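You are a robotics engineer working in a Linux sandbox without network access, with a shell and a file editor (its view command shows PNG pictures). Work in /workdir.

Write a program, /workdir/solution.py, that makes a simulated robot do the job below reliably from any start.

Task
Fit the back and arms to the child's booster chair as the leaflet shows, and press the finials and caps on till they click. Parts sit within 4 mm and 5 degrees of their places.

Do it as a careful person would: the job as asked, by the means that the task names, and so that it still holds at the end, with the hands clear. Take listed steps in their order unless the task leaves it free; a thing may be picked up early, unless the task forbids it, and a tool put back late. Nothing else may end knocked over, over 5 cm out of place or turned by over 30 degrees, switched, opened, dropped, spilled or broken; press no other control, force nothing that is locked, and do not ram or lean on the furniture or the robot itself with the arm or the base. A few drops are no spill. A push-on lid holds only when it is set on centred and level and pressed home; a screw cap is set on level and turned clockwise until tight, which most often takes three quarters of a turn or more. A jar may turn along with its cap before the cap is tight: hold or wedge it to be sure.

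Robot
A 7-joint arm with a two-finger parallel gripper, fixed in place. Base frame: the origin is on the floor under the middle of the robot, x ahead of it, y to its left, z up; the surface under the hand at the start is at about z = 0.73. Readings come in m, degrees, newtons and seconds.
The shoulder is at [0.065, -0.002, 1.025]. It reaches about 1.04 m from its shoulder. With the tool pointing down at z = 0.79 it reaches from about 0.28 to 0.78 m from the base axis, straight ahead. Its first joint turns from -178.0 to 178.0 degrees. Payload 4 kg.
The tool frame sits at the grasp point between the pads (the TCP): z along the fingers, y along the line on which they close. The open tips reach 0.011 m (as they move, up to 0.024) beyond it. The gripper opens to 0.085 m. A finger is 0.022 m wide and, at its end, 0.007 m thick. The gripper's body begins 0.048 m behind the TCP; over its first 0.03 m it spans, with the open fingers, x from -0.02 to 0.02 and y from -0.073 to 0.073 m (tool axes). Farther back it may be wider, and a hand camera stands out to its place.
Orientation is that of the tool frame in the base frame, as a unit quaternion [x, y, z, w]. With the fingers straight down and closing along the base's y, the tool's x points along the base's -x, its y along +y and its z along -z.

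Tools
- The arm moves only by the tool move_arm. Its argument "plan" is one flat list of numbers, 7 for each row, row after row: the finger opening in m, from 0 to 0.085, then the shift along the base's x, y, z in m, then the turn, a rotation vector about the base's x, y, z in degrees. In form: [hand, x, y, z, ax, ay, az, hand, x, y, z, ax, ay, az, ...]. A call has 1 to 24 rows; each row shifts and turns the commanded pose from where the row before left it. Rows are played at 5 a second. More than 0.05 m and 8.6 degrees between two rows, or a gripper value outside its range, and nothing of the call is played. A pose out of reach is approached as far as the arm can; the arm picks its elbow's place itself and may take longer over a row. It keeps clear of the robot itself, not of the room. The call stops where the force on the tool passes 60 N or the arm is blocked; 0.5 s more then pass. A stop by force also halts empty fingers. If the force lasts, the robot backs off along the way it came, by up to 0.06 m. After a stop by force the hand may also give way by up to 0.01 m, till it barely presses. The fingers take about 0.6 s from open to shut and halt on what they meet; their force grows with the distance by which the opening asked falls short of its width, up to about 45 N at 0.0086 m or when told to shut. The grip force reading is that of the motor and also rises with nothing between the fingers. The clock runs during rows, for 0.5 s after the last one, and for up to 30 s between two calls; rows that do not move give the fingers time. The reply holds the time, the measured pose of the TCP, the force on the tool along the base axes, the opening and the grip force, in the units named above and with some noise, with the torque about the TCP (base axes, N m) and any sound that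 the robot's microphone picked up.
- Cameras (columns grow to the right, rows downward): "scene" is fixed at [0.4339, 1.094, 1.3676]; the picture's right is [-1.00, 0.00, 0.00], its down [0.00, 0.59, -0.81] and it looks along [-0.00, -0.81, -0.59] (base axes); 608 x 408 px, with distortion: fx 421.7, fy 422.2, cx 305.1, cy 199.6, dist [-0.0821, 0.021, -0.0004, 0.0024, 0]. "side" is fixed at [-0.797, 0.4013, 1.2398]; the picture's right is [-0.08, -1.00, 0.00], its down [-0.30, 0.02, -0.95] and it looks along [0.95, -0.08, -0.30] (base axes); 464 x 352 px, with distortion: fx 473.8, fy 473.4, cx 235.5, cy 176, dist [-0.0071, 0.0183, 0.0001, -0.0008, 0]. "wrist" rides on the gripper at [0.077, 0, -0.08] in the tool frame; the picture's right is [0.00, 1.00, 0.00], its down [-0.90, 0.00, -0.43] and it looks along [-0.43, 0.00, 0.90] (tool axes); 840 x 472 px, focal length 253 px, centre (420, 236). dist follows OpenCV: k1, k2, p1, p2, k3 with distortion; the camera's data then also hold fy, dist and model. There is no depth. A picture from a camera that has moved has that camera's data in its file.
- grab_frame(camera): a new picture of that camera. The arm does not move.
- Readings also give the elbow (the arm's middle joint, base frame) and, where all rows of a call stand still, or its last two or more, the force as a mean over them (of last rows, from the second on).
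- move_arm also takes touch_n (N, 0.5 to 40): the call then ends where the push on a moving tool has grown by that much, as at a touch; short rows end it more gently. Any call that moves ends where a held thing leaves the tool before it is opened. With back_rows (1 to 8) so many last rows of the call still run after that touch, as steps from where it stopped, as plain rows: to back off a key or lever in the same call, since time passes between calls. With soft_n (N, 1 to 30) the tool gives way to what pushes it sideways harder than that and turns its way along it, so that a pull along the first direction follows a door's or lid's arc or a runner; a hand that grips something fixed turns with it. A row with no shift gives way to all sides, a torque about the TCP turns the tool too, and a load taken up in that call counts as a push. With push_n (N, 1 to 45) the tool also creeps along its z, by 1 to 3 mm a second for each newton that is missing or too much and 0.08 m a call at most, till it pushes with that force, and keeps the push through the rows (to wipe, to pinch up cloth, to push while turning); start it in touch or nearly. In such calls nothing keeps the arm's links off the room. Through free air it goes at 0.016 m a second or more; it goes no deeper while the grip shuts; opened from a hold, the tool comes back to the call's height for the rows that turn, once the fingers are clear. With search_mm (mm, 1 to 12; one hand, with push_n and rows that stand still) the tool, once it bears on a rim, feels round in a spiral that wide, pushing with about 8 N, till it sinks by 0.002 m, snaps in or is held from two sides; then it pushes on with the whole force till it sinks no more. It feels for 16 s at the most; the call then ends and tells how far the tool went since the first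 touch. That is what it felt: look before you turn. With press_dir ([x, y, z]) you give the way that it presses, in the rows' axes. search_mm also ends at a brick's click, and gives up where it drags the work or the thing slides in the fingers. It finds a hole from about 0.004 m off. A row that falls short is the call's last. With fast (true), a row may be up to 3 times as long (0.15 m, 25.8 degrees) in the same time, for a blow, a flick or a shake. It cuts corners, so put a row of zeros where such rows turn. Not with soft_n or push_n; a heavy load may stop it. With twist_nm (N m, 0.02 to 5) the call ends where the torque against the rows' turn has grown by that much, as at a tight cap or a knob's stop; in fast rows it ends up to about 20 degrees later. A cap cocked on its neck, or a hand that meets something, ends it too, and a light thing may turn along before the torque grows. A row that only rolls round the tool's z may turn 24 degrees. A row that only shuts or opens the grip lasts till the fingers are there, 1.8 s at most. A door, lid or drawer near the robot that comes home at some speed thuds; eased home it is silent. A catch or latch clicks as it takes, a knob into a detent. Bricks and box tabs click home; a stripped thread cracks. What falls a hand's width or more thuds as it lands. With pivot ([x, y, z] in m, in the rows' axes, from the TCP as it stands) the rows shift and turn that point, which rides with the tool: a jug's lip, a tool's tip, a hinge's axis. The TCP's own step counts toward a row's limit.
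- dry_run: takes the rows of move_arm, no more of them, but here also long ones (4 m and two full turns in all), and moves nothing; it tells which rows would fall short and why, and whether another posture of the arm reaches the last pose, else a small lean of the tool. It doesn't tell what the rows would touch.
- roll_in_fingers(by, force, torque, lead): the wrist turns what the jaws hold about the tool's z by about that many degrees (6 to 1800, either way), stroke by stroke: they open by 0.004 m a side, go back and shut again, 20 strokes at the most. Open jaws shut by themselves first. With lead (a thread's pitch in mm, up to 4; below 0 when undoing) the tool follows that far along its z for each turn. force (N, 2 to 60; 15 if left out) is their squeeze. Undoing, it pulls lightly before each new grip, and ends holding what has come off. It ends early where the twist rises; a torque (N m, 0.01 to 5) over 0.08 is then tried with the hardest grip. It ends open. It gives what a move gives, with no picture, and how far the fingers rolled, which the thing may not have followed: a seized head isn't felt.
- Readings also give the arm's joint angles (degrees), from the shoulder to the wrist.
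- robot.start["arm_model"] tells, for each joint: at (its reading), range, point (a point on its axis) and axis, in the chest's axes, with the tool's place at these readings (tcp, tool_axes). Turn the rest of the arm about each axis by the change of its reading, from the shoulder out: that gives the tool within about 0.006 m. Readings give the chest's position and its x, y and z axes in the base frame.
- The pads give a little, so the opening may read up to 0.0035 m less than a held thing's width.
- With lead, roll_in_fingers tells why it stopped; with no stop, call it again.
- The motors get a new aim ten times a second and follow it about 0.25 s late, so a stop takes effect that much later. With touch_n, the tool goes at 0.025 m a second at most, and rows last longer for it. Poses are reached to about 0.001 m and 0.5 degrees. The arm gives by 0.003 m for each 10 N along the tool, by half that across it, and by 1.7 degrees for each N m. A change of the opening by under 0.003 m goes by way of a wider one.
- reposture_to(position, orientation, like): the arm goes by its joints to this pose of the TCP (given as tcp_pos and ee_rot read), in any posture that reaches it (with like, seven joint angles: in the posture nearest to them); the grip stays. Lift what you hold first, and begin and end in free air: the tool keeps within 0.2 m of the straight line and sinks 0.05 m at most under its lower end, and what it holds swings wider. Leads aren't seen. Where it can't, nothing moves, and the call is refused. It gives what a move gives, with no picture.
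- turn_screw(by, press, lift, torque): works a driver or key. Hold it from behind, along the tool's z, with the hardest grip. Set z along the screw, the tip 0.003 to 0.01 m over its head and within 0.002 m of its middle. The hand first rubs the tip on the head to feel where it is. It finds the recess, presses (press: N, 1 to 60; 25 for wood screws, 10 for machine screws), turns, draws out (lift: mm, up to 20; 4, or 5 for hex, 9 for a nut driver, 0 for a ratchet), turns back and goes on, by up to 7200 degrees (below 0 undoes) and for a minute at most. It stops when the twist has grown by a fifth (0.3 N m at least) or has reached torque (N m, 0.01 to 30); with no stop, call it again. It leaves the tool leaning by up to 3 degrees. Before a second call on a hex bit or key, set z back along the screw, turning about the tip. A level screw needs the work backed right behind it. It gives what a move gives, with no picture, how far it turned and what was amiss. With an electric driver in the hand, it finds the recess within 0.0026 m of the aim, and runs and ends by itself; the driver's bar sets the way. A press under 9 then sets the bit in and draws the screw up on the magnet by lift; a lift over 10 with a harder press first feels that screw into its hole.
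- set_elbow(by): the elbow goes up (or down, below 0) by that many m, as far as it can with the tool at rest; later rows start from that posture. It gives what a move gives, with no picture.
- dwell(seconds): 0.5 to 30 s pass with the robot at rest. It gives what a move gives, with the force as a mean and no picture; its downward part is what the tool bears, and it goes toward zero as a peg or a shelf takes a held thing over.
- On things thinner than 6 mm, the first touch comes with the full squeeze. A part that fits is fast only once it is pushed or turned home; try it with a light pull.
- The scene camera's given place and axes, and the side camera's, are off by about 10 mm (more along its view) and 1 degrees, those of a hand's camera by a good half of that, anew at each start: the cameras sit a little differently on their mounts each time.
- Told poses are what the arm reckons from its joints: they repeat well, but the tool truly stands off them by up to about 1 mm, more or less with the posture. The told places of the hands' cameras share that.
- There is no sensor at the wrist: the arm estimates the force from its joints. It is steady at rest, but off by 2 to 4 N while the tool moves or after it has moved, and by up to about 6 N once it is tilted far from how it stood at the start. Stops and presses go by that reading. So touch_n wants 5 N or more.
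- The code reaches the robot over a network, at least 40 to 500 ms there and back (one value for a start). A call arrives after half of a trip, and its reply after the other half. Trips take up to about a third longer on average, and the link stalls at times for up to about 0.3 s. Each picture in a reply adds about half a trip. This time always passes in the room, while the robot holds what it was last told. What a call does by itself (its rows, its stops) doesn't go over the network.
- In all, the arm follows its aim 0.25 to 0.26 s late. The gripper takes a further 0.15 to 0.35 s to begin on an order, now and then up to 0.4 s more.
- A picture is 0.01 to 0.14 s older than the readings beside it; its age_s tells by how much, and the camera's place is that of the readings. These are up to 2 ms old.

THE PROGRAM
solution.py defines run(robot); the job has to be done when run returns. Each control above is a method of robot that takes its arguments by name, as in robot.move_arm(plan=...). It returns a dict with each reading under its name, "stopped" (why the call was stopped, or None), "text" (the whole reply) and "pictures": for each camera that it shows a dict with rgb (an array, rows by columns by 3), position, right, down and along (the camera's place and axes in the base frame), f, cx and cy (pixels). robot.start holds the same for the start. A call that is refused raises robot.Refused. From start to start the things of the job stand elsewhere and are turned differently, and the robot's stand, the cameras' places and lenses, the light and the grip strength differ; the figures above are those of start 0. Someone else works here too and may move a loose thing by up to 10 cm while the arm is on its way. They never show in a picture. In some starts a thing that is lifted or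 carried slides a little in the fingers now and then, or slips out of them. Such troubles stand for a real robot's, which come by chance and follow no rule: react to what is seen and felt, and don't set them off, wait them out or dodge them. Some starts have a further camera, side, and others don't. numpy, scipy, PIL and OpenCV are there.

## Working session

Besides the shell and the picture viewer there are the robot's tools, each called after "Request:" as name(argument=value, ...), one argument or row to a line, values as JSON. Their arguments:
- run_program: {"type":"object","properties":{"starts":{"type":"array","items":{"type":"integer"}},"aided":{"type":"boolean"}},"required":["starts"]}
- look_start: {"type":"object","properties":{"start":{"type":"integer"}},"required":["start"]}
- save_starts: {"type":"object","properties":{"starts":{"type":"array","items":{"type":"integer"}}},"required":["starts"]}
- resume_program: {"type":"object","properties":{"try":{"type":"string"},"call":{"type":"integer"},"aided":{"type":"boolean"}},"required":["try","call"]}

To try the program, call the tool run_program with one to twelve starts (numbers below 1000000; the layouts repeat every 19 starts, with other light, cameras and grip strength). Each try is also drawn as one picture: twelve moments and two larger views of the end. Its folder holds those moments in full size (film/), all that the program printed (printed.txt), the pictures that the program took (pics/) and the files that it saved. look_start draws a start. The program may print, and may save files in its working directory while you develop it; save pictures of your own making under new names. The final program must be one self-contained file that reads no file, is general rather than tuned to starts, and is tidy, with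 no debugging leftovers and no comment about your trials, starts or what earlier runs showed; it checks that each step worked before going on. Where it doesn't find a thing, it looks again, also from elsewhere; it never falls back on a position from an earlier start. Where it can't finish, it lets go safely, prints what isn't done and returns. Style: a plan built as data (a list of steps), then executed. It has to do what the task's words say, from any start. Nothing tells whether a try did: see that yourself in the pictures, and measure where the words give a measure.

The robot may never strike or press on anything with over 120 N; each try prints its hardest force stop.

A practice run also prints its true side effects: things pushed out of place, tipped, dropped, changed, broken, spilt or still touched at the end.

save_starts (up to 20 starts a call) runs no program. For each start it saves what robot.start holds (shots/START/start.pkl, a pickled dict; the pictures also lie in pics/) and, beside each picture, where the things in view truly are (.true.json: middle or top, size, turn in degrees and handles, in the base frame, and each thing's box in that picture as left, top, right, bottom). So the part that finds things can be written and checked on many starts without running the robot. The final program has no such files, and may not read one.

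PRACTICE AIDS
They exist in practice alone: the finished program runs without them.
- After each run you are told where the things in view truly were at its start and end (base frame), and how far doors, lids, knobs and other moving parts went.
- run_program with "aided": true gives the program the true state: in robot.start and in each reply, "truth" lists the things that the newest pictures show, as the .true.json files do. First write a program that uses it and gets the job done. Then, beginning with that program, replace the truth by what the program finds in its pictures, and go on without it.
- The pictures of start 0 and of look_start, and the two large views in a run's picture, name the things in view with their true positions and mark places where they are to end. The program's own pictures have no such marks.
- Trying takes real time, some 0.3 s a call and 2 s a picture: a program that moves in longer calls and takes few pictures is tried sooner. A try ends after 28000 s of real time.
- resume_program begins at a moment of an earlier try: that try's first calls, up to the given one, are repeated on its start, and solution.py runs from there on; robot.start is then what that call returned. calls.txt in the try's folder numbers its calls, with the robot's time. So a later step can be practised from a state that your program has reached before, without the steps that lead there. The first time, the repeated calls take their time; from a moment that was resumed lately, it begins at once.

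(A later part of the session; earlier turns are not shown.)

```bash
cd /workdir; cat src/a_core.py src/b_shapes.py src/c_parts.py
```

```text
from collections import namedtuple
from contextlib import contextmanager, suppress
from copy import copy
from itertools import islice

import cv2
import numpy as np
from scipy.spatial.transform import Rotation

UP = np.array([0.0, 0.0, 1.0])
DOWN = np.diag([1.0, -1.0, -1.0])
MM = 0.001


class Trouble(Exception):
    """A step did not work out."""


class Slipped(Trouble):
    """The part is no longer between the fingers."""


class NoWay(Trouble):
    """The hand cannot get there; it has not moved."""


# --------------------------------------------------------------------------- geometry

def heading(degrees):
    a = np.radians(degrees)
    return np.stack([np.cos(a), np.sin(a), np.zeros_like(a)], -1)


def bearing(v):
    return np.degrees(np.arctan2(v[..., 1], v[..., 0]))


def wrap(degrees):
    return (degrees + 180.0) % 360.0 - 180.0


def norm(v):
    return np.linalg.norm(v, axis=-1)


def dot(a, b):
    return (a * b).sum(-1)


def unit(v):
    return v / np.maximum(norm(v), 1e-12)[..., None]


def apart(a, b):
    """Level distance between two places."""
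    return norm(a[..., :2] - b[..., :2])


def at_height(p, z):
    return np.array([p[0], p[1], z], float)


def turn(vector):
    """Rotation matrix of a rotation vector in degrees."""
    return cv2.Rodrigues(np.radians(np.asarray(vector, float)))[0]


def turn_between(a, b):
    """Rotation vector (degrees, base axes) that takes orientation a to b."""
    return Rotation.from_matrix(b @ a.T).as_rotvec(degrees=True)


def turn_onto(a, b):
    """The least rotation that takes direction a to direction b."""
    axis = np.cross(a, b)
    return turn(unit(axis) * np.degrees(np.arctan2(norm(axis), a @ b)))


def hand(yaw, pitch=0.0, roll=0.0):
    """Fingers down, camera toward yaw; pitch swings the tips to the camera's side, roll to tool y."""
    angles = np.stack(np.broadcast_arrays(yaw, -roll, -pitch), -1)
    return Rotation.from_euler("ZXY", angles, degrees=True).as_matrix() @ DOWN


class Pose:
    """A place with an orientation, or an array of them."""

    def __init__(self, p=(0, 0, 0), R=None):
        self.p = np.array(p, float)
        self.R = np.eye(3) if R is None else np.array(R, float)

    @classmethod
    def flat(cls, p, yaw):
        return cls(p, hand(np.asarray(yaw, float)) @ DOWN)

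    @property
    def yaw(self):
        return bearing(self.R[:, 0])

    @property
    def lean(self):
        return float(np.degrees(np.arccos(np.clip(self.R[2, 2], -1, 1))))

    def __call__(self, points):
        return np.asarray(points, float) @ self.R.T + self.p

    def __mul__(self, other):
        return Pose((self.R @ other.p[..., None])[..., 0] + self.p, self.R @ other.R)

    def __getitem__(self, index):
        return Pose(self.p[index], self.R[index])

    def inverse(self):
        return Pose(-self.R.T @ self.p, self.R.T)

    def local(self, points):
        return (np.asarray(points, float) - self.p) @ self.R

    def shifted(self, d):
        return Pose(self.p + d, self.R)

    def raised(self, dz):
        return self.shifted(np.multiply.outer(dz, UP))

    def nudged(self, d):
        """Moved by d[:3] (m) and turned by d[3:] (degrees), both in its own axes."""
        return self * Pose(d[:3], turn(d[3:6]))

    def turned(self, rotation, about):
        return Pose(about + rotation @ (self.p - about), rotation @ self.R)

    def carry(self, balls):
        """Balls (x, y, z, radius) given in this frame, in the outer one."""
        centres = balls[:, :3] @ self.R.swapaxes(-1, -2) + self.p[..., None, :]
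        return np.concatenate([centres, np.broadcast_to(balls[:, 3:], centres.shape[:-1] + (1,))], -1)


def gather(poses):
    return Pose([pose.p for pose in poses], [pose.R for pose in poses])


def rod(a, b, radius):
    """A row of balls from a to b."""
    count = int(np.ceil(norm(np.subtract(a, b)) / radius)) + 1
    return np.column_stack([np.linspace(a, b, count), np.full(count, radius)])


def off_walls(walls, points):
    """How far the points are from upright walls, each given as its normal (x, y) and its distance along that."""
    return (walls[:, 2] - points[..., :2] @ walls[:, :2].T).min(-1, initial=1.0)


def behind(balls, eye, points):
    """Which of the points the balls hide from the eye."""
    to, rays = balls[:, :3] - eye, points - eye
    along = unit(rays) @ to.T
    grazing = np.sqrt(np.maximum(dot(to, to) - balls[:, 3] ** 2, 1e-9))
    return ((along > grazing) & (along < norm(rays)[..., None])).any(-1)


# --------------------------------------------------------------------------- shapes

# What sets a surface off from the table's wood, as weights of red, green and blue.
PALE, RED, LIGHT = np.array([-1.0, 0.0, 1.0]), np.array([1.0, -1.0, 0.0]), np.full(3, 0.5)
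DARK, WHITE = -LIGHT, np.array([-0.8, -2.0, 2.8])


def rim_edges(points, outward, eye):
    """Normals of the planes through the eye that touch a level rim at these points."""
    normals = unit(np.cross(np.cross(UP, outward), points - eye))
    return normals * np.sign((normals * outward).sum(1, keepdims=True))


class Lathe:
    """A turned solid round z, from (height, radius) pairs in mm."""

    def __init__(self, tint, profile):
        self.tint = tint
        self.z, self.r = np.array(profile, float).T * MM
        self.top = self.z[-1] * UP
        heights = np.linspace(self.z[0] + 0.004, self.z[-1] - 0.004, int(np.ptp(self.z) / 0.006) + 1)
        self.balls = np.array([[0, 0, z, self.radius(z + np.linspace(-3, 3, 7) * MM).max()] for z in heights])

    def radius(self, z):
        return np.interp(z, self.z, self.r)

    def distance(self, p):
        side = np.hypot(p[..., 0], p[..., 1]) - self.radius(p[..., 2])
        end = np.maximum(self.z[0] - p[..., 2], p[..., 2] - self.z[-1])
        return np.where((side > 0) & (end > 0), np.hypot(side, end), np.maximum(side, end))

    def edges(self, eye):
        """Points and normals of the outline as seen from the eye."""
        z = np.arange(self.z[0] + 0.0005, self.z[-1], 0.0025)
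        r = self.radius(z)
        slope = (self.radius(z + 1e-5) - r) / 1e-5
        cosine = (r + slope * (eye[2] - z)) / max(np.hypot(eye[0], eye[1]), 1e-6)
        z, r, slope, angle = (v[abs(cosine) < 1] for v in (z, r, slope, np.degrees(np.arccos(cosine.clip(-1, 1)))))
        points, normals = [], []
        for side in (-1, 1):
            out = heading(bearing(eye) + side * angle)
            points.append(out * r[:, None] + np.outer(z, UP))
            normals.append(unit(out - np.outer(slope, UP)))
        out = heading(np.arange(0.0, 360.0, 15.0) + bearing(eye))
        for height, radius in zip(self.z, self.r):
            points.append(out * radius + height * UP)
            normals.append(rim_edges(points[-1], out, eye))
        points, normals = np.vstack(points), np.vstack(normals)
        beside = points + 0.00025 * normals
        along = unit(beside - eye)[:, None] * (0.1 * np.linspace(-1, 1, 61) ** 3)[:, None]
        outer = self.distance(beside[:, None] + along).min(1) > 0.00015
        return points[outer], normals[outer]


class Slab:
    """A board with round corners; sizes in mm. With solid, its sides are tinted like its top."""

    def __init__(self, tint, length, width, low, high, corner, middle=(0, 0), solid=False):
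        self.tint, self.solid = tint, solid
        self.half = np.array([length, width, high - low]) * MM / 2
        self.middle, self.top = np.array([*middle, (low + high) / 2]) * MM, np.array([*middle, high]) * MM
        core, points, outward = self.half[:2] - corner * MM, [], []
        for quarter, signs in enumerate([(1, 1), (-1, 1), (-1, -1), (1, -1)]):
            a, b = np.r_[core * signs, 0], np.r_[core * (-signs[1], signs[0]), 0]
            straight = np.linspace(a, b, int(norm(a - b) / 0.004) + 2)
            points += [a] * 3 + list(straight)
            outward += list(heading(90.0 * quarter + np.r_[22, 45, 68, np.full(len(straight), 90)]))
        self.outward = np.array(outward)
        self.rim = np.array(points) + self.outward * corner * MM + self.middle
        radius = 1.2 * self.half.min()
        counts = np.maximum(np.round(self.half / radius * 1.3), 1).astype(int)
        steps = [np.linspace(-1, 1, n) * max(h - self.half.min(), 0) if h > radius else [0.0]
                 for h, n in zip(self.half, np.maximum(counts, 2))]
        grid = np.stack(np.meshgrid(*steps), -1).reshape(-1, 3) + self.middle
        self.balls = np.column_stack([grid, np.full(len(grid), radius)])

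    def distance(self, p):
        out = abs(p - self.middle) - self.half
        return np.linalg.norm(np.maximum(out, 0), axis=-1) + np.minimum(out.max(-1), 0)

    def edges(self, eye):
        facing = ((eye - self.rim) * self.outward).sum(1) > 0
        above = np.sign(eye[2] - self.middle[2])
        points = self.rim + np.outer(np.where(facing & self.solid, -above, above), UP) * self.half[2]
        return points, rim_edges(points, self.outward, eye)


class Ring:
    """A level edge such as a hole's mouth, on a face that looks up (1) or down (-1); sizes in mm.

    Only the part within span degrees of the eye's side counts."""

    def __init__(self, x, y, z, diameter, tint=DARK, span=180, face=1):
        self.middle, self.radius = np.array([x, y, z]) * MM, diameter * MM / 2
        self.tint, self.span, self.face = tint, span, face

    def edges(self, eye):
        in_sight = self.face * unit(eye - self.middle)[2] > 0.1
        out = heading(np.linspace(-1, 1, 49)[1:48 * int(in_sight):2] * self.span + bearing(eye - self.middle))
        points = self.middle + self.radius * out
        return points, rim_edges(points, out, eye)


class Foot:
    """The near side of a peg's lower end, which stands out against a dark hole."""
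    tint = LIGHT

    def __init__(self, shape):
        self.shape = shape

    def edges(self, eye):
        points, normals = self.shape.edges(eye)
        keep = (points[:, 2] < 0.035) & (normals @ heading(bearing(eye)) > 0.55)
        return points[keep], normals[keep]


class Outline:
    """The edges of some shapes together, each point with its tint."""

    def __init__(self, *pieces):
        self.pieces = [piece for piece in pieces if piece.tint is not None]

    def edges(self, eye):
        found = [(*piece.edges(eye), piece.tint) for piece in self.pieces]
        return (np.vstack([f[0] for f in found]), np.vstack([f[1] for f in found]),
                np.vstack([np.tile(f[2], (len(f[0]), 1)) for f in found]))


def sign(tint, length, width, z, inset, outset, middle=(0, 0), count=32):
    """What to search for: (inner point, outer point, tint) round an outline; sizes in mm."""
    slab = Slab(tint, length, width, z, z + 1, min(length, width) / 2 if length == width else 2, middle)
    way = np.r_[0, np.cumsum(np.linalg.norm(np.diff(slab.rim, axis=0), axis=1))]
    return [(slab.rim[i] - inset * MM * slab.outward[i], slab.rim[i] + outset * MM * slab.outward[i], tint)
            for i in np.searchsorted(way, (np.arange(count) + 0.5) / count * way[-1])]


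class Rest(namedtuple("Rest", "signs period pose", defaults=[Pose()])):
    """A way to lie on a level surface, and the signs by which it is found; they look alike after a turn by period."""

    def ways(self, found):
        """The poses that a thing may have whose signs show at found."""
        return [found.nudged([0, 0, 0, 0, 0, yaw]) * self.pose for yaw in range(0, 360, self.period or 360)]


class Kind(Outline):
    """A part in its own axes: its shape, how it may lie and how it is handled.

    marks show on it where it lies and rims in the hand; spins leave it alike; stages are the heights
    over its place at which it is lined up on its way down, slides how far it is seen to slide in the fingers (mm)."""

    def __init__(self, name, solids, marks=(), rims=(), rests=(), grips=(), hooks=(), spins=range(0, 360, 15),
                 stages=(), slides=()):
        super().__init__(*solids, *marks)
        self.name, self.solids, self.rests, self.grips, self.hooks = name, solids, rests, grips, hooks
        self.balls, self.round, self.in_hand = solids[0].balls, isinstance(solids[0], Lathe), Outline(*solids, *rims)
        self.middle, self.slides = self.balls[:, :3].mean(0), np.array(slides) * MM
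        self.spins, self.stages = Pose.flat(np.zeros((len(spins), 3)), spins), np.array(stages) * MM

    def distance(self, points):
        return np.min([solid.distance(points) for solid in self.solids], axis=0)


CAMERA, CAMERA_AXES = np.array([0.077, 0.0, -0.08]), np.array([[0, 1, 0], [-0.9, 0, -0.43], [-0.43, 0, 0.9]]).T


def fingertip(gap):
    """How far the fingertips stand beyond the TCP at this opening."""
    return float(np.interp(gap, [0.0, 0.02, 0.04, 0.06, 0.085], [0.0243, 0.0238, 0.022, 0.0185, 0.011]))


class Grip:
    """Ways to take a part where it is this wide, as the tool in the part's axes; sizes in mm.

    The pads meet it at this height and at one of the places along it, bite short of the fingertips,
    or higher where they would reach under the height named by above.
    After a rolled grasp it turns flat to the pads, which gives the hold.
    A rough grip only serves to move it elsewhere on the table; risk adds to a grip's cost."""

    def __init__(self, width, height, bite, pitches, places=(0,), yaws=(0,), rolls=(0,), rough=False, above=-99, risk=0):
        self.width, self.opening, self.rough = width * MM, (width + 15) * MM, rough
        x, yaw, pitch, roll = (v.ravel() for v in np.meshgrid(places, yaws, pitches, rolls))
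        z = np.maximum(height, above + abs(heading(pitch)) @ [bite, 11, 0])
        self.depth, points = fingertip(self.width) - bite * MM, np.column_stack([x, 0 * x, z]) * MM
        self.grasps, self.holds = (Pose(points - self.depth * R[..., 2], R) for R in (hand(yaw, pitch, roll), hand(yaw, pitch)))
        self.costs = (x / 50) ** 2 + rough + risk

    def narrowed(self):
        """The same with the fingers barely wider than the part, for tight places."""
        grip = copy(self)
        grip.opening = self.width + 0.007
        return grip


# A way to move a thing over the table: tool poses and directions (bearings) in its axes.
# The fingers push from behind, or they shut on a handle: the part that is fitted at that place.
Hook = namedtuple("Hook", "tools opening ways risk handle", defaults=[0, None])


def hooks(slab, depth, sides, opening=0.07, risk=0):
    """Both fingertips behind a side of the slab, at most depth (mm) below its top, with the camera either way."""
    found = []
    for side in sides:
        tools, out = [], heading(side)
        for R in [hand(side + back, pitch) for back in (0, 180) for pitch in range(-16, 45, 4)]:
            corners, slope = R[:, 0] * [[-0.011], [0.011]], R[:, 2] @ out / R[2, 2]
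            near = corners[(corners @ out).argmin()]
            lift = near[2] - corners[:, 2].min()
            if lift < 0.4 * depth * MM:
                place = slab.top + (abs(out) @ slab.half + 0.008 + max(-slope, 0) * depth * MM) * out + (lift - depth * MM) * UP
                tools.append(Pose(place - near - fingertip(opening) * R[:, 2], R))
        found.append(Hook(gather(tools), opening, side + 180 + np.array([0, 8, -8, 16, -16]), risk))
    return found


def hand_balls(gap):
    """The gripper, its camera and the wrist as balls in the tool's axes."""
    tip, inner, shut = fingertip(gap), gap / 2, 1 - gap / 0.085
    balls = [rod((0, -0.016, -0.07), (0, 0.016, -0.07), 0.022), rod((0, 0, -0.108), (0, 0, -0.14), 0.041),
             rod((0, 0, -0.17), (0, 0, -0.31), 0.047), rod((0.056, -0.032, -0.15), (0.056, 0.032, -0.15), 0.02),
             [[-0.04, 0, -0.097, 0.027], [0.055, 0, -0.112, 0.012], [0.083, 0, -0.092, 0.023]]]
    for side in (-1, 1):
        knuckle = (0, side * (0.06 - 0.007 * shut), -0.088 + 0.024 * shut)
        balls += [rod((0, side * (inner + 0.021), tip - 0.049), knuckle, 0.012), rod(knuckle, (0, side * 0.03, -0.085), 0.012)]
        for x in (-1, 1):
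            balls += [rod((x * 0.007, side * (inner + 0.004), tip - 0.004), (x * 0.007, side * (inner + 0.004), tip - 0.02), 0.0042),
                      rod((x * 0.005, side * (inner + 0.008), tip - 0.026), (x * 0.005, side * (inner + 0.008), tip - 0.034), 0.008),
                      rod((x * 0.01, side * (inner + 0.011), tip - 0.043), (x * 0.01, side * 0.013, -0.075), 0.0095)]
    return np.vstack(balls)


# --------------------------------------------------------------------------- the kit

TABLE, RACK_TOP, SEAT_TOP, CUSHION_TOP = 0.73, 0.755, 0.776, 0.788
POST_FOOT = [(-20, 4.5), (-18, 6), (0, 6), (0.01, 9.6), (4, 10.4), (9, 10.9), (14, 8.2), (22, 10.8), (31, 11.4),
             (38, 11.3), (52, 9.7), (63, 8.3), (68, 10.5), (74.99, 11.9)]
LEANS, ACROSS = (0, 10, -10, 20, -20, 30), (90, -90, 70, -70, 50, -50)


def lying(shape, pitch):
    """A turned part on its side (90) or upside down (180) with its middle over the origin."""
    middle = (shape.z[0] + shape.z[-1]) / 2 * UP
    return Pose(shape.r.max() * UP if pitch < 180 else middle, turn([0, -pitch, 0])) * Pose(-middle)


def peg(name, profile, grip, waists, rims=(), above=0, slides=(9, 15)):
    """It is fitted with the grip (width, height, bite); one that has fallen is taken across a waist (width, height)."""
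    shape = Lathe(WHITE, profile)
    width, middle = 2 * shape.r.max() / MM, shape.balls[:, 2].mean() / MM
    signs = sign(1.2 * PALE + 2 * LIGHT, np.ptp(shape.z) / MM, width, width / 2, width / 2 - 1, 6, count=28)
    grips = [Grip(*grip, LEANS + (-30, -45, -60), above=above)]
    grips += [Grip(across, z, 8, ACROSS, rough=True, risk=((z - middle) / 40) ** 2) for across, z in waists]
    return Kind(name, [shape], rims=rims, rests=[Rest(signs, 180, lying(shape, 90))], grips=grips, stages=(42, 29), slides=slides,
                hooks=hooks(Slab(None, np.ptp(shape.z) / MM, width, 0, width, 1), width - 2, (0, 180), 0.0))


def knob(name, shape, grip, tint):
    signs = sign(tint, grip[0], grip[0], grip[1], 7, 10, count=8)
    return Kind(name, [shape], [Ring(0, 0, 0, 10.5, face=-1)], stages=(28, 16), slides=(5,),
                rests=[Rest(signs, 0), Rest(signs, 45, lying(shape, 90)), Rest(signs, 0, lying(shape, 180))],
                grips=[Grip(*grip, LEANS + (-30, -45)), Grip(*grip, LEANS[:3], (-7, 7), rough=True),
                       Grip(*grip, (-60, -90, 90, -120, -150, 150), rough=True)])


BACK_POST = peg("back post", POST_FOOT + [(75, 7.6), (151, 7.6), (151.01, 5), (192.5, 5), (197, 2.6)],
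                (15, 140, 10), [(15, 95), (22.6, 35), (15, 130), (12, -11), (10, 180)],
                [Ring(0, 0, 75, 23.8, DARK, 75), Ring(0, 0, 75, 15.2, LIGHT, 75)])
ARM_POST = peg("arm post", POST_FOOT + [(75, 5), (95.6, 5), (99.6, 2.7)], (10, 87, 8), [(22.6, 35), (12, -10), (10, 88)], above=78)
SPINDLE = peg("spindle", [(-20, 3), (-18, 4), (0, 4.1), (18, 5.9), (30, 6.8), (55, 7.1), (70, 6.8), (110, 5.3), (145, 4.1),
                          (152, 4), (162.7, 1.8)], (9.2, 136, 10), [(14, 58), (12, 20), (11, 105), (8, -12), (8.2, 150)],
              slides=())
SPINDLE_TAPER = 0.08
FINIAL = knob("finial", Lathe(RED, [(0, 7.6), (2, 9.6), (5, 10.6), (10, 11.1), (14, 10.7), (17, 9.6), (19.5, 7.3), (21, 3.5)]),
              (22, 10, 7), 2.5 * RED)
CAP = knob("cap", Lathe(DARK, [(0, 10.4), (12, 10.5), (15, 9), (16.5, 4)]), (21, 9, 6), 1.8 * DARK)
BOARD = Slab(LIGHT, 195, 29.3, 0, 11.7, 9.4)
ARMREST = Kind("armrest", [BOARD], [Ring(81.7, 0, 12, 15.2), Ring(-68.1, 0, 12, 10.2)],
               rims=[Ring(81.7, 0, 12, 18.5), Ring(-68.1, 0, 12, 14.3)],
               rests=[Rest(sign(3 * LIGHT, 195, 29, 12, 6, 6, count=40), 180)],
               grips=[Grip(30, 6, 4, LEANS, (5, 20, -12, -30, -50)), Grip(30, 6, 4, LEANS, (5, 20, -12), (180,), risk=1),
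                      Grip(30, 6, 4, LEANS, (-30, -50), (180,), risk=20),
                      Grip(30, 6, 4, LEANS + (40,), (50, 75, -75, -40), (0, 180), rough=True)],
               hooks=hooks(BOARD, 10, (90, 270)) + hooks(BOARD, 10, (0, 180), 0.012),
               spins=(0,), stages=(138, 126, 85, 68, 48, 29, 16))
RAIL = Kind("crest rail", [Slab(RED, 248.5, 19, 1.2, 33.5, 5.7, solid=True)],
            [Ring(x, 0, 34, 9.7) for x in (-108, 108)] + [Ring(36 * i, 0, 1, 9.7, face=-1) for i in range(-3, 4)],
            rests=[Rest(sign(2.5 * RED, 249, 19, 24, 8, 16, count=40), 180),
                   Rest(sign(2.5 * RED, 249, 33, 14, 8, 12, count=40), 180, Pose([0, 0.0173, 0.0095], turn([90, 0, 0]))),
                   Rest(sign(2.5 * RED, 249, 19, 24, 8, 16, count=40), 180, Pose([0, 0, 0.0347], turn([180, 0, 0])))],
            grips=[Grip(20, 22, 10, LEANS, (0, 25, -25, -50), rolls=(0, 14, -14, 22, -22)), Grip(20, 22, 10, LEANS, (-70, -100), rough=True)],
            spins=(0, 180), stages=(62, 50, 34, 16), slides=(6, 12))
PLANK, CUSHION = Slab(LIGHT, 258.4, 228.3, -46, -1, 16), Slab(PALE, 174.3, 168.3, 0, 10, 5, (0, -18.1), solid=True)
SEAT = Kind("seat", [PLANK, CUSHION],
            [Ring(36 * i, 92, 0, 15 if abs(i) == 3 else 12) for i in range(-3, 4)] + [Ring(x, -58, 0, 15) for x in (-108, 108)],
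            rests=[Rest(sign(2.5 * PALE, 172, 171, 8, 12, 12), 90)],
            hooks=hooks(CUSHION, 8.5, range(0, 360, 90)) + hooks(PLANK, 32, range(0, 360, 90), risk=4))

# The parts in the leaflet's order, each with its place in the seat's axes.
CHAIR = [(kind, Pose.flat(np.array([x, y, z]) * MM, yaw)) for kind, row, y, z, yaw in [
    (BACK_POST, (-108, 108), 92, 0, 0), (ARM_POST, (-108, 108), -58, 0, 0), (ARMREST, (-108, 108), 9.5, 75, 90),
    (SPINDLE, (0, -36, 36, -72, 72), 92, 0, 0), (RAIL, (0,), 92, 151, 0),
    (FINIAL, (-108, 108), 92, 185, 0), (CAP, (-108, 108), -58, 87, 0)] for x in row]
SEAT.hooks += [Hook(place * Grip(30, 6, 4, LEANS, (-10, -30), (0, 180)).grasps, 0.045, np.arange(0, 360, 30), 6, place)
               for kind, place in CHAIR if kind is ARMREST]
PEGS, KNOBS = (BACK_POST, ARM_POST, SPINDLE), (FINIAL, CAP)
RACK_HOLES = [(kind, Pose([x * MM, y * MM, 0])) for kind, x, y in [
    (BACK_POST, 100, 24), (BACK_POST, 100, -24), (ARM_POST, -100, 24), (ARM_POST, -100, -24),
    (SPINDLE, 50, 24), (SPINDLE, 0, 24), (SPINDLE, -50, -24), (SPINDLE, 0, -24), (SPINDLE, 50, -24)]]
RACK = Kind("rack", [Slab(None, 237, 84, -25, 0, 2)], [Ring(*place.p / MM, 11 if kind is SPINDLE else 14) for kind, place in RACK_HOLES])


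def first_place(kind):
    return next(place for other, place in CHAIR if other is kind)


def rack_signs(filled):
    """Pale pegs at the holes that are filled, dark mouths at the others, on a greenish board."""
    signs = sign(-8 * RED, 237, 84, 0, 8, 12, count=12)
    for (_, place), full in zip(RACK_HOLES, filled):
        if full:
            signs += [s for z in (24, 56) for s in sign(3 * PALE, 10, 10, z, 5, 17, place.p[:2] / MM, 3)]
        else:
            signs += sign(2 * DARK, 10, 10, 0, 5, 9, place.p[:2] / MM, 4)
    return signs
```

```bash
cd /workdir; cat src/e_arm.py; cat w/tail.py; cat w/ed.py
```

```text
# --------------------------------------------------------------------------- the arm

class Kinematics:
    """The arm as shoulder, elbow and wrist, with the elbow straight up; it has to stay clear of the walls."""

    def __init__(self, start):
        model = start["arm_model"]
        points = np.array(model["point"]) + start["chest position"]
        self.shoulder = at_height(points[0], points[1][2])
        self.upper = norm(points[3] - points[1])
        self.fore = norm(points[5] - points[3])
        self.tool = norm(np.array(model["tcp"]) + start["chest position"] - points[5])
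        self.walls = np.zeros((0, 3))

    def outward(self, p):
        return bearing(p - self.shoulder)

    def polar(self, pose):
        """A tool pose as bearing and radius from the shoulder, height, yaw from that bearing, pitch and roll."""
        yaw, roll, pitch = Rotation.from_matrix(pose.R @ DOWN).as_euler("ZXY", degrees=True)
        out = self.outward(pose.p)
        return np.array([out, apart(pose.p, self.shoulder), pose.p[2], wrap(yaw - out), -pitch, -roll])

    def pose(self, polar):
        out, radius, z, yaw, pitch, roll = np.array(polar, float).T
        place = at_height(self.shoulder, 0) + radius[..., None] * heading(out)
        return Pose(place, hand(out + yaw, pitch, roll)).raised(z)

    def wrist(self, pose):
        return pose.p - self.tool * pose.R[..., 2] - self.shoulder

    def joints(self, pose):
        z, w, a, b = pose.R[..., 2], self.wrist(pose), self.upper, self.fore
        bend = np.arccos(np.clip((dot(w, w) - a * a - b * b) / (2 * a * b), -1, 1))
        lift = np.arctan2(norm(w[..., :2]), w[..., 2]) - np.arctan2(b * np.sin(bend), a + b * np.cos(bend))
        out, left, slope = heading(bearing(w)), heading(bearing(w) + 90), (lift + bend)[..., None]
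        along, under = np.sin(slope) * out + np.cos(slope) * UP, np.cos(slope) * out - np.sin(slope) * UP
        swivel = np.arctan2(-dot(z, left), dot(z, under))
        hinge = np.cos(swivel)[..., None] * left + np.sin(swivel)[..., None] * under
        spin = np.arctan2(dot(pose.R[..., 0], hinge), -dot(pose.R[..., 1], hinge))
        tilt = np.arccos(np.clip(dot(z, along), -1, 1))
        return np.array([bearing(w), *np.degrees([lift, 0 * lift, bend, swivel, tilt, spin])])

    @staticmethod
    def sway(joints):
        """How far the elbow wanders to the left as the wrist turns to these angles."""
        return (0.9 * joints[4] - 0.47 * joints[6]) * MM

    def elbow(self, joints):
        out, aside = self.upper * np.sin(np.radians(joints[1])), self.sway(joints)
        return self.shoulder + out[..., None] * heading(joints[0]) + aside[..., None] * heading(joints[0] + 90)

    def slack(self, pose):
        """How far the pose is from the nearest limit: 1 or more is easy, under 0 is not to be tried."""
        q, spare = self.joints(pose), self.upper + self.fore - 0.008 - norm(self.wrist(pose))
        return np.min([spare / 0.03, (138 - q[3]) / 10, (q[5] - 12) / 12, (112 - q[5]) / 8,
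                       (100 - abs(q[4])) / 30, (174 - abs(q[6])) / 15, (off_walls(self.walls, self.elbow(q)) - 0.11) / 0.03], axis=0)


class Arm:
    """Straight moves of the tool, with the commanded pose (aim) kept in step with the robot's."""

    def __init__(self, robot):
        self.robot, self.kin, self.reply = robot, Kinematics(robot.start), robot.start
        self.aim, self.opening, self.clicks, self.held_by = self.pose, min(self.gap, 0.085), 0, None

    @property
    def pose(self):
        return Pose(self.reply["tcp_pos"], Rotation.from_quat(self.reply["ee_rot"]).as_matrix())

    @property
    def force(self):
        return np.array(self.reply.get("mean force", self.reply["force"]), float)

    @property
    def gap(self):
        return self.reply["finger_gap"]

    def play(self, rows, **options):
        """Plays rows of (shift, turn); gives why it stopped early, or None."""
        for i in range(0, len(rows), 24):
            plan = [float(v) for row in rows[i:i + 24] for v in (self.opening, *row)]
            self.reply = self.robot.move_arm(plan=plan, **options)
            self.clicks += any(line.startswith("heard") and ("snap" in line or "click" in line) for line in self.reply["text"].splitlines())
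            stop = self.reply["stopped"] or next((key for key in self.reply if key.startswith("out of reach")), None)
            if stop:
                self.aim = self.pose
            if self.held_by and self.gap < 0.003:
                self.held_by = None
                raise Slipped("the part slipped out of the fingers")
            if stop:
                return stop
        return None

    def rows_through(self, poses, step, swing):
        rows = []
        for pose in poses:
            shift, rotation = pose.p - self.aim.p, turn_between(self.aim.R, pose.R)
            count = int(max(1, np.ceil(norm(shift) / step), np.ceil(norm(rotation) / swing)))
            rows += [np.r_[shift, rotation] / count] * count
            self.aim = pose
        return rows

    def move(self, *poses, step=0.049):
        stop = self.play(self.rows_through(poses, step, 8.5))
        if stop:
            raise Trouble(f"a move ended early ({stop})")

    def rise(self, height):
        """Goes straight up, as far as the arm reaches."""
        self.play(self.rows_through([self.aim.raised(height)], 0.02, 8.5))

    def feel(self, *poses, newtons=8.0, step=0.004):
        """Moves slowly through the poses; True if it touched something on the way."""
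        return self.play(self.rows_through(poses, step, 2.0), touch_n=newtons) is not None

    def grip(self, opening):
        self.opening, self.held_by = float(opening), None
        self.play([np.zeros(6)])

    def picture(self, camera="wrist"):
        return self.robot.grab_frame(camera=camera)["pictures"][camera]

    @property
    def sway(self):
        return (self.reply["elbow"] - self.kin.shoulder) @ heading(bearing(self.kin.wrist(self.pose)) + 90)

    def raise_elbow(self):
        """Brings the elbow back up if it has wandered to one side."""
        if abs(self.sway) > 0.065:
            self.reply = self.robot.set_elbow(by=0.15)
            self.aim = self.pose

    def follow(self, poses):
        """Moves through the poses, with a halt wherever the elbow would wander too far."""
        while poses:
            self.raise_elbow()
            sways = self.kin.sway(self.kin.joints(gather([self.aim, *poses])))
            count = max(np.cumprod(abs(self.sway + sways[1:] - sways[0]) < 0.085).sum(), 3)
            self.move(*poses[:count])
            poses = poses[count:]

    def face(self, outward):
        """Draws the hand in, swings it to that side and only there unwinds the joints."""
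        now = self.kin.polar(self.aim)
        self.move(self.kin.pose([now[0], 0.33, 1.07, *now[3:]]))
        self.raise_elbow()
        self.move(*self.kin.pose([[now[0] + a, 0.33, 1.07, *now[3:]] for a in np.linspace(0, wrap(outward - now[0]), 6)]))
        pose = self.kin.pose([outward, 0.33, 1.07, 0, 0, 0])
        self.reply = self.robot.reposture_to(position=pose.p.tolist(), like=self.kin.joints(pose).tolist(),
                                             orientation=Rotation.from_matrix(pose.R).as_quat().tolist())
        self.aim = self.pose if self.reply["stopped"] else pose




# ======================= DEV TAIL (not part of the final program) =======================
import pickle, time as _time, traceback, os
np.set_printoptions(suppress=True, linewidth=200)
KINDS = {k.name: k for k in list(globals().values()) if isinstance(k, Kind)}
class Dev:
    calls = 0; pics = []; states = []; f = None; job = None; t = 0.0
def dlog(*a):
    print(f"[{Dev.calls:3d} {Dev.t:5.1f}]", *a, file=Dev.f, flush=True)
def mm(v): return np.round(np.asarray(v) * 1000, 1)
def dpose(a, b):
    """b relative to a, in a's axes: mm and degrees"""
    return np.r_[mm(a.local(b.p)), np.round(turn_between(a.R, b.R) @ a.R, 1)]
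def gindex(kind, g): return next((i for i, o in enumerate(kind.grips) if o.grasps is getattr(g, "grasps", None)), None)
def snapshot(job):
    w = job.world; T = w.things
    host = lambda t: None if t.host is None else 'arm' if t.host is job.arm else T.index(t.host)
    d = dict(kin=job.kin.__dict__, mount=w.mount, aim=(job.arm.aim.p, job.arm.aim.R), opening=job.arm.opening, call=Dev.calls,
             tool=(job.arm.pose.p, job.arm.pose.R), gap=job.arm.gap, grip=job.arm.held_by and gindex(job.held.kind, job.arm.held_by), clicks=job.arm.clicks,
             origin=job.origin and (job.origin.target.p, job.origin.target.R, job.origin.host and T.index(job.origin.host)), hold=job.hold and (job.hold.p, job.hold.R),
             things=[(t.kind.name, t.place.p, t.place.R, host(t), {k: v for k, v in t.__dict__.items() if isinstance(v, (bool, int, float, str))}) for t in T])
    return d
def planes(w, c):
    if w.shape[1] == 3: return w
    if w.min() > 0.99: return np.zeros((0, 3))
    y, x = np.nonzero(abs(w) < 0.1); k = np.linalg.lstsq(np.column_stack([-(x * 0.004 + c[0]), -(y * 0.004 + c[1]), np.ones(len(x))]), w[y, x], rcond=None)[0]
    return k[None]
def restore(job, d, ground):
    w = job.world; w.mount = d['mount']; w.things[:] = [Thing(KINDS[n], Pose(p, R)) for n, p, R, h, x in d['things']]
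    for t, (n, p, R, h, x) in zip(w.things, d['things']):
        t.host = None if h is None else job.arm if h == 'arm' else w.things[h]; t.__dict__.update(x)
    w.seat = next(iter(w.all(SEAT)), None); w.rack = next(iter(w.all(RACK)), None)
    job.arm.held_by = job.held and job.held.kind.grips[d.get("grip") or 0]; job.hold = Pose(*d['hold']) if d.get('hold') else job.held and job.held.place
    job.width = d['gap']; w.tidy = False; job.arm.clicks = d.get('clicks', 0)
    if d.get('origin'): p, R, h = d['origin']; job.origin = Choice(0, job.held, Pose(p, R), host=None if h is None else w.things[h])
    if ground:
        G = w.ground = Ground.__new__(Ground); G.walls, G.edge, G.clutter, c, G.beyond = ground; G.walls = job.kin.walls = planes(G.walls, c); G.shoulder = job.kin.shoulder; G.chart = Chart([], c + 0.7, 0.7, 0.004)
    job.arm.aim = Pose(*d['aim']); job.arm.opening = d['opening']
def stash(b):
    with open('dev.bin', 'ab') as f: at = f.tell(); f.write(b.tobytes())
    return at, len(b)
def dump():
    G = Dev.job.world.ground
    pickle.dump(dict(pics=Dev.pics, states=Dev.states, ground=G and (G.walls, G.edge, G.clutter, G.chart.corner, G.beyond)), open('dev.pkl', 'wb'))
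class Spy:
    def __init__(s, robot): s.r = robot; s.start = robot.start; s.Refused = robot.Refused
    def __getattr__(s, name):
        def call(**k):
            Dev.calls += 1
            r = getattr(s.r, name)(**k); Dev.t = r.get('time', Dev.t)
            if name == 'grab_frame':
                Dev.pics.append(dict(cam={a: b for a, b in r['pictures'][k['camera']].items() if a != 'rgb'}, camera=k['camera'], state=snapshot(Dev.job),
                                     png=stash(cv2.imencode('.png', np.asarray(r['pictures'][k['camera']]['rgb']))[1]), truth=r.get('truth'),
                                     tool=(r.get('tcp_pos'), r.get('ee_rot'), r.get('finger_gap'))))
                dlog('PIC', len(Dev.pics) - 1, k['camera'])
            else:
                ex = [l.replace('the force on the tool changed by as much as was asked', 'TOUCH')[:140] for l in r['text'].splitlines() if not l.startswith(('time', 'tcp', 'ee_', 'force', 'wrist_t', 'finger', 'joint', 'elbow', 'chest', 'mean'))]
                o = {a: b for a, b in k.items() if a not in ('plan', 'position', 'orientation', 'like')}
                P = Pose(r['tcp_pos'], Rotation.from_quat(r['ee_rot']).as_matrix())
                dlog(' ', name[:4], len(k.get('plan', [])) // 7, o or '', np.round(Dev.job.kin.polar(P), 4)[1:3], np.round(Dev.job.kin.polar(P)[[0, 3, 4, 5]]).astype(int), 'F', r['force'], 'T', r['wrist_torque'], 'gap', mm(r['finger_gap']), 'elb', int(1000 * (np.array(r['elbow']) - Dev.job.kin.shoulder) @ heading(bearing(Dev.job.kin.wrist(P)) + 90)), *ex)
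            return r
        return call
_Fit = Fit.__init__
def _fit(self, kind, guess, views, *a, **k):
    _Fit(self, kind, guess, views, *a, **k)
    if Dev.f and len(views) == 1 and Dev.job.world.ground and not Dev.quiet and not k.get('frame'):
        dlog('    fit', getattr(kind, 'name', 'chair'), 'held' if k.get('frame') else '', f"sup {self.support:.2f} n {self.count}", dpose(guess, self.pose), f"lean {self.pose.lean:.1f}")
Fit.__init__ = _fit; Dev.quiet = False
NAMES = {'back post': 'back post', 'arm post': 'arm post', 'spindle': 'spindle', 'armrest': 'chair armrest', 'crest rail': 'rail', 'finial': 'finial', 'cap': 'cap'}
def describe(t, short=0):
    c = t.pose((t.kind.balls[:, :3].min(0) + t.kind.balls[:, :3].max(0)) / 2); T = [u for p in Dev.pics[-1:] for u in p['truth'] or [] if NAMES[t.kind.name] in u['name']]
    u = min(T, key=lambda u: norm(u['centre'] - c), default=None); true = f"e{norm(u['centre'] - c) * 1000:.0f} t{u['tilt']}" if u else ''
    return true if short else f"{t.kind.name} {np.round(c, 3)} lean {t.pose.lean:.0f} {t.host and t.host.kind.name} TRUE {true}"
def _hush(cls, name):
    f = getattr(cls, name)
    def g(*a, **k):
        was, Dev.quiet = Dev.quiet, True
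        try: r = f(*a, **k)
        finally: Dev.quiet = was
        if not was: dlog('   ', name, r if not isinstance(r, Thing) else describe(r))
        if name == 'find_fallen': dlog('       ', a[1].name, *[f"{f.support:.2f}/{f.count} l{f.pose.lean:.0f} {describe(Thing(t.kind, f.pose, t.host), 1)} |" for t, f in sorted(a[0].debug, key=lambda x: -(x[1].support - 0.55) * x[1].count)[:4]])
        return r
    setattr(cls, name, g)
for _n in ('find_loose', 'find_rack', 'find_seat', 'find_fallen'): _hush(World, _n)
_ch = Fitter.check_held
def _check_held(self, *a, **k):
    t = self.held; before = t.pose; fit = _ch(self, *a, **k); pads = self.arm.pose.nudged([0, 0, 0.014, 0, 0, 0]); g = before.local(pads.p)
    dlog('    held', t.kind.name, f"sup {fit.support:.2f} ends {fit.ends:.2f} n {fit.count} pads", mm((t.pose(g) - pads.p) @ pads.R), 'origin', mm((t.pose.p - before.p) @ pads.R), np.round(turn_between(before.R, t.pose.R) @ pads.R, 1), f"lean {t.pose.lean:.1f} z {t.pose.p[2]:.4f}")
    T = Dev.pics[-1]['truth']
    if T and (S := [u for u in T if 'seat' in u['name']]):
        c = t.pose((t.kind.balls[:, :3].min(0) + t.kind.balls[:, :3].max(0)) / 2); off = self.world.seat.pose.p - 0.017 * UP - S[0]['centre']
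        u = min(T, key=lambda u: norm(u['centre'] + off - c)); dlog('       true-held', mm((u['centre'] + off - c) @ pads.R), 'tilt', u['tilt'])
    return fit
Fitter.check_held = _check_held
def _trace(name):
    f = getattr(Fitter, name)
    def g(self, *a, **k):
        show = lambda x: x.name if isinstance(x, Kind) else x.kind.name if isinstance(x, Thing) else f"cost {x.cost:.1f} {x.thing.kind.name} {x.grip and gindex(x.thing.kind, x.grip)} {x.host and x.host.kind.name}" if isinstance(x, Choice) else '' if isinstance(x, (Pose, View, list)) else x
        Dev.states.append(dict(name=name, step=Dev.step, **snapshot(self)))
        dlog('==', name, f"(state {len(Dev.states) - 1})", *map(show, a))
        try: return f(self, *a, **k)
        except Trouble as e: dlog('!! ', name, e); raise
    setattr(Fitter, name, g)
for _n in ('survey', 'fit', 'take', 'lower', 'press', 'let_go', 'verify', 'shove', 'rearrange', 'search', 'recover', 'finish', 'look_closely', 'push_home', 'give_up', 'draw_seat_near', 'lay_out', 'set_down'):
    if hasattr(Fitter, _n): _trace(_n)
_play = Arm.play
def _play_dropping(self, rows, **o):
    if Dev.drop is None or not self.held_by: return _play(self, rows, **o)
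    if Dev.drop == 99:
        if len(rows) < 5 or o: return _play(self, rows, **o)
        Dev.drop = len(rows) - int(Dev.rng.integers(1, 4))
    if Dev.drop >= len(rows):
        Dev.drop -= len(rows); return _play(self, rows, **o)
    k, Dev.drop = Dev.drop, None; rows = list(rows[:k + 3])
    if len(rows) > 24: _play(self, rows[:10], **o); rows, k = rows[10:], k - 10
    dlog('   FORCED DROP')
    self.reply = self.robot.move_arm(plan=[float(v) for i, r in enumerate(rows) for v in (self.opening if i < k else self.gap + 0.008, *r)] + [self.gap + 0.008] + [0.0] * 6)
    self.aim = self.pose; self.held_by = None
    raise Slipped('forced drop')
Arm.play = _play_dropping; Dev.drop = None
def begin(robot, resume=None):
    Dev.f = open('dev.txt', 'w'); Dev.step = 0
    if resume:
        D = pickle.load(open(f'/workdir/runs/{resume[0]}/dev.pkl', 'rb')); d = D['states'][resume[1]]
        Kinematics.__init__ = lambda s, st: s.__dict__.update(d['kin']); Dev.calls = d['call']; Dev.step = d['step']
    Dev.job = job = Fitter(Spy(robot))
    if resume: restore(job, d, D['ground'])
    return job
def dev_run(robot, resume=None, last=99, drops=0.0, kinds=None):
    job = begin(robot, resume); rng = np.random.default_rng(int(next(iter(robot.start['pictures'].values()))['rgb'].sum()) % 100000 if robot.start.get('pictures') else 0)
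    global TRIES; TRIES = 4
    try:
        if resume and len(resume) > 2: job.recover()
        for Dev.step in range(Dev.step, min(len(PLAN), last + 1)):
            step = PLAN[Dev.step]; Dev.drop = None
            if step.arguments and rng.random() < drops and (kinds is None or step.arguments[0] in kinds): Dev.rng = rng; Dev.drop = 99 if rng.random() < 0.6 else int(rng.integers(1, 14))
            if not attempt(job, step._replace(action=getattr(Fitter, step.action.__name__))):
                job.give_up(); print('GAVE UP at step', Dev.step, Dev.t); break
        else: print('finished', Dev.t)
    except Exception as e:
        dlog(traceback.format_exc()); print('CRASH at step', Dev.step, Dev.t, repr(e))
    finally: dump()
def sub(f,a,b,n=1):
    f='/workdir/'+f; s=open(f).read(); assert s.count(a)>=1,(f,a); open(f,'w').write(s.replace(a,b) if n==0 else s.replace(a,b,n))
def cut(f,a,b,new):
    f='/workdir/'+f; s=open(f).read(); i=s.index(a); j=s.index(b,i) if b else len(s); open(f,'w').write(s[:i]+new+s[j:])
A,B,C,D,E,F,G,H=['src/'+n+'.py' for n in 'a_core b_shapes c_parts d_view e_arm f_world g_plan h_job'.split()]
```

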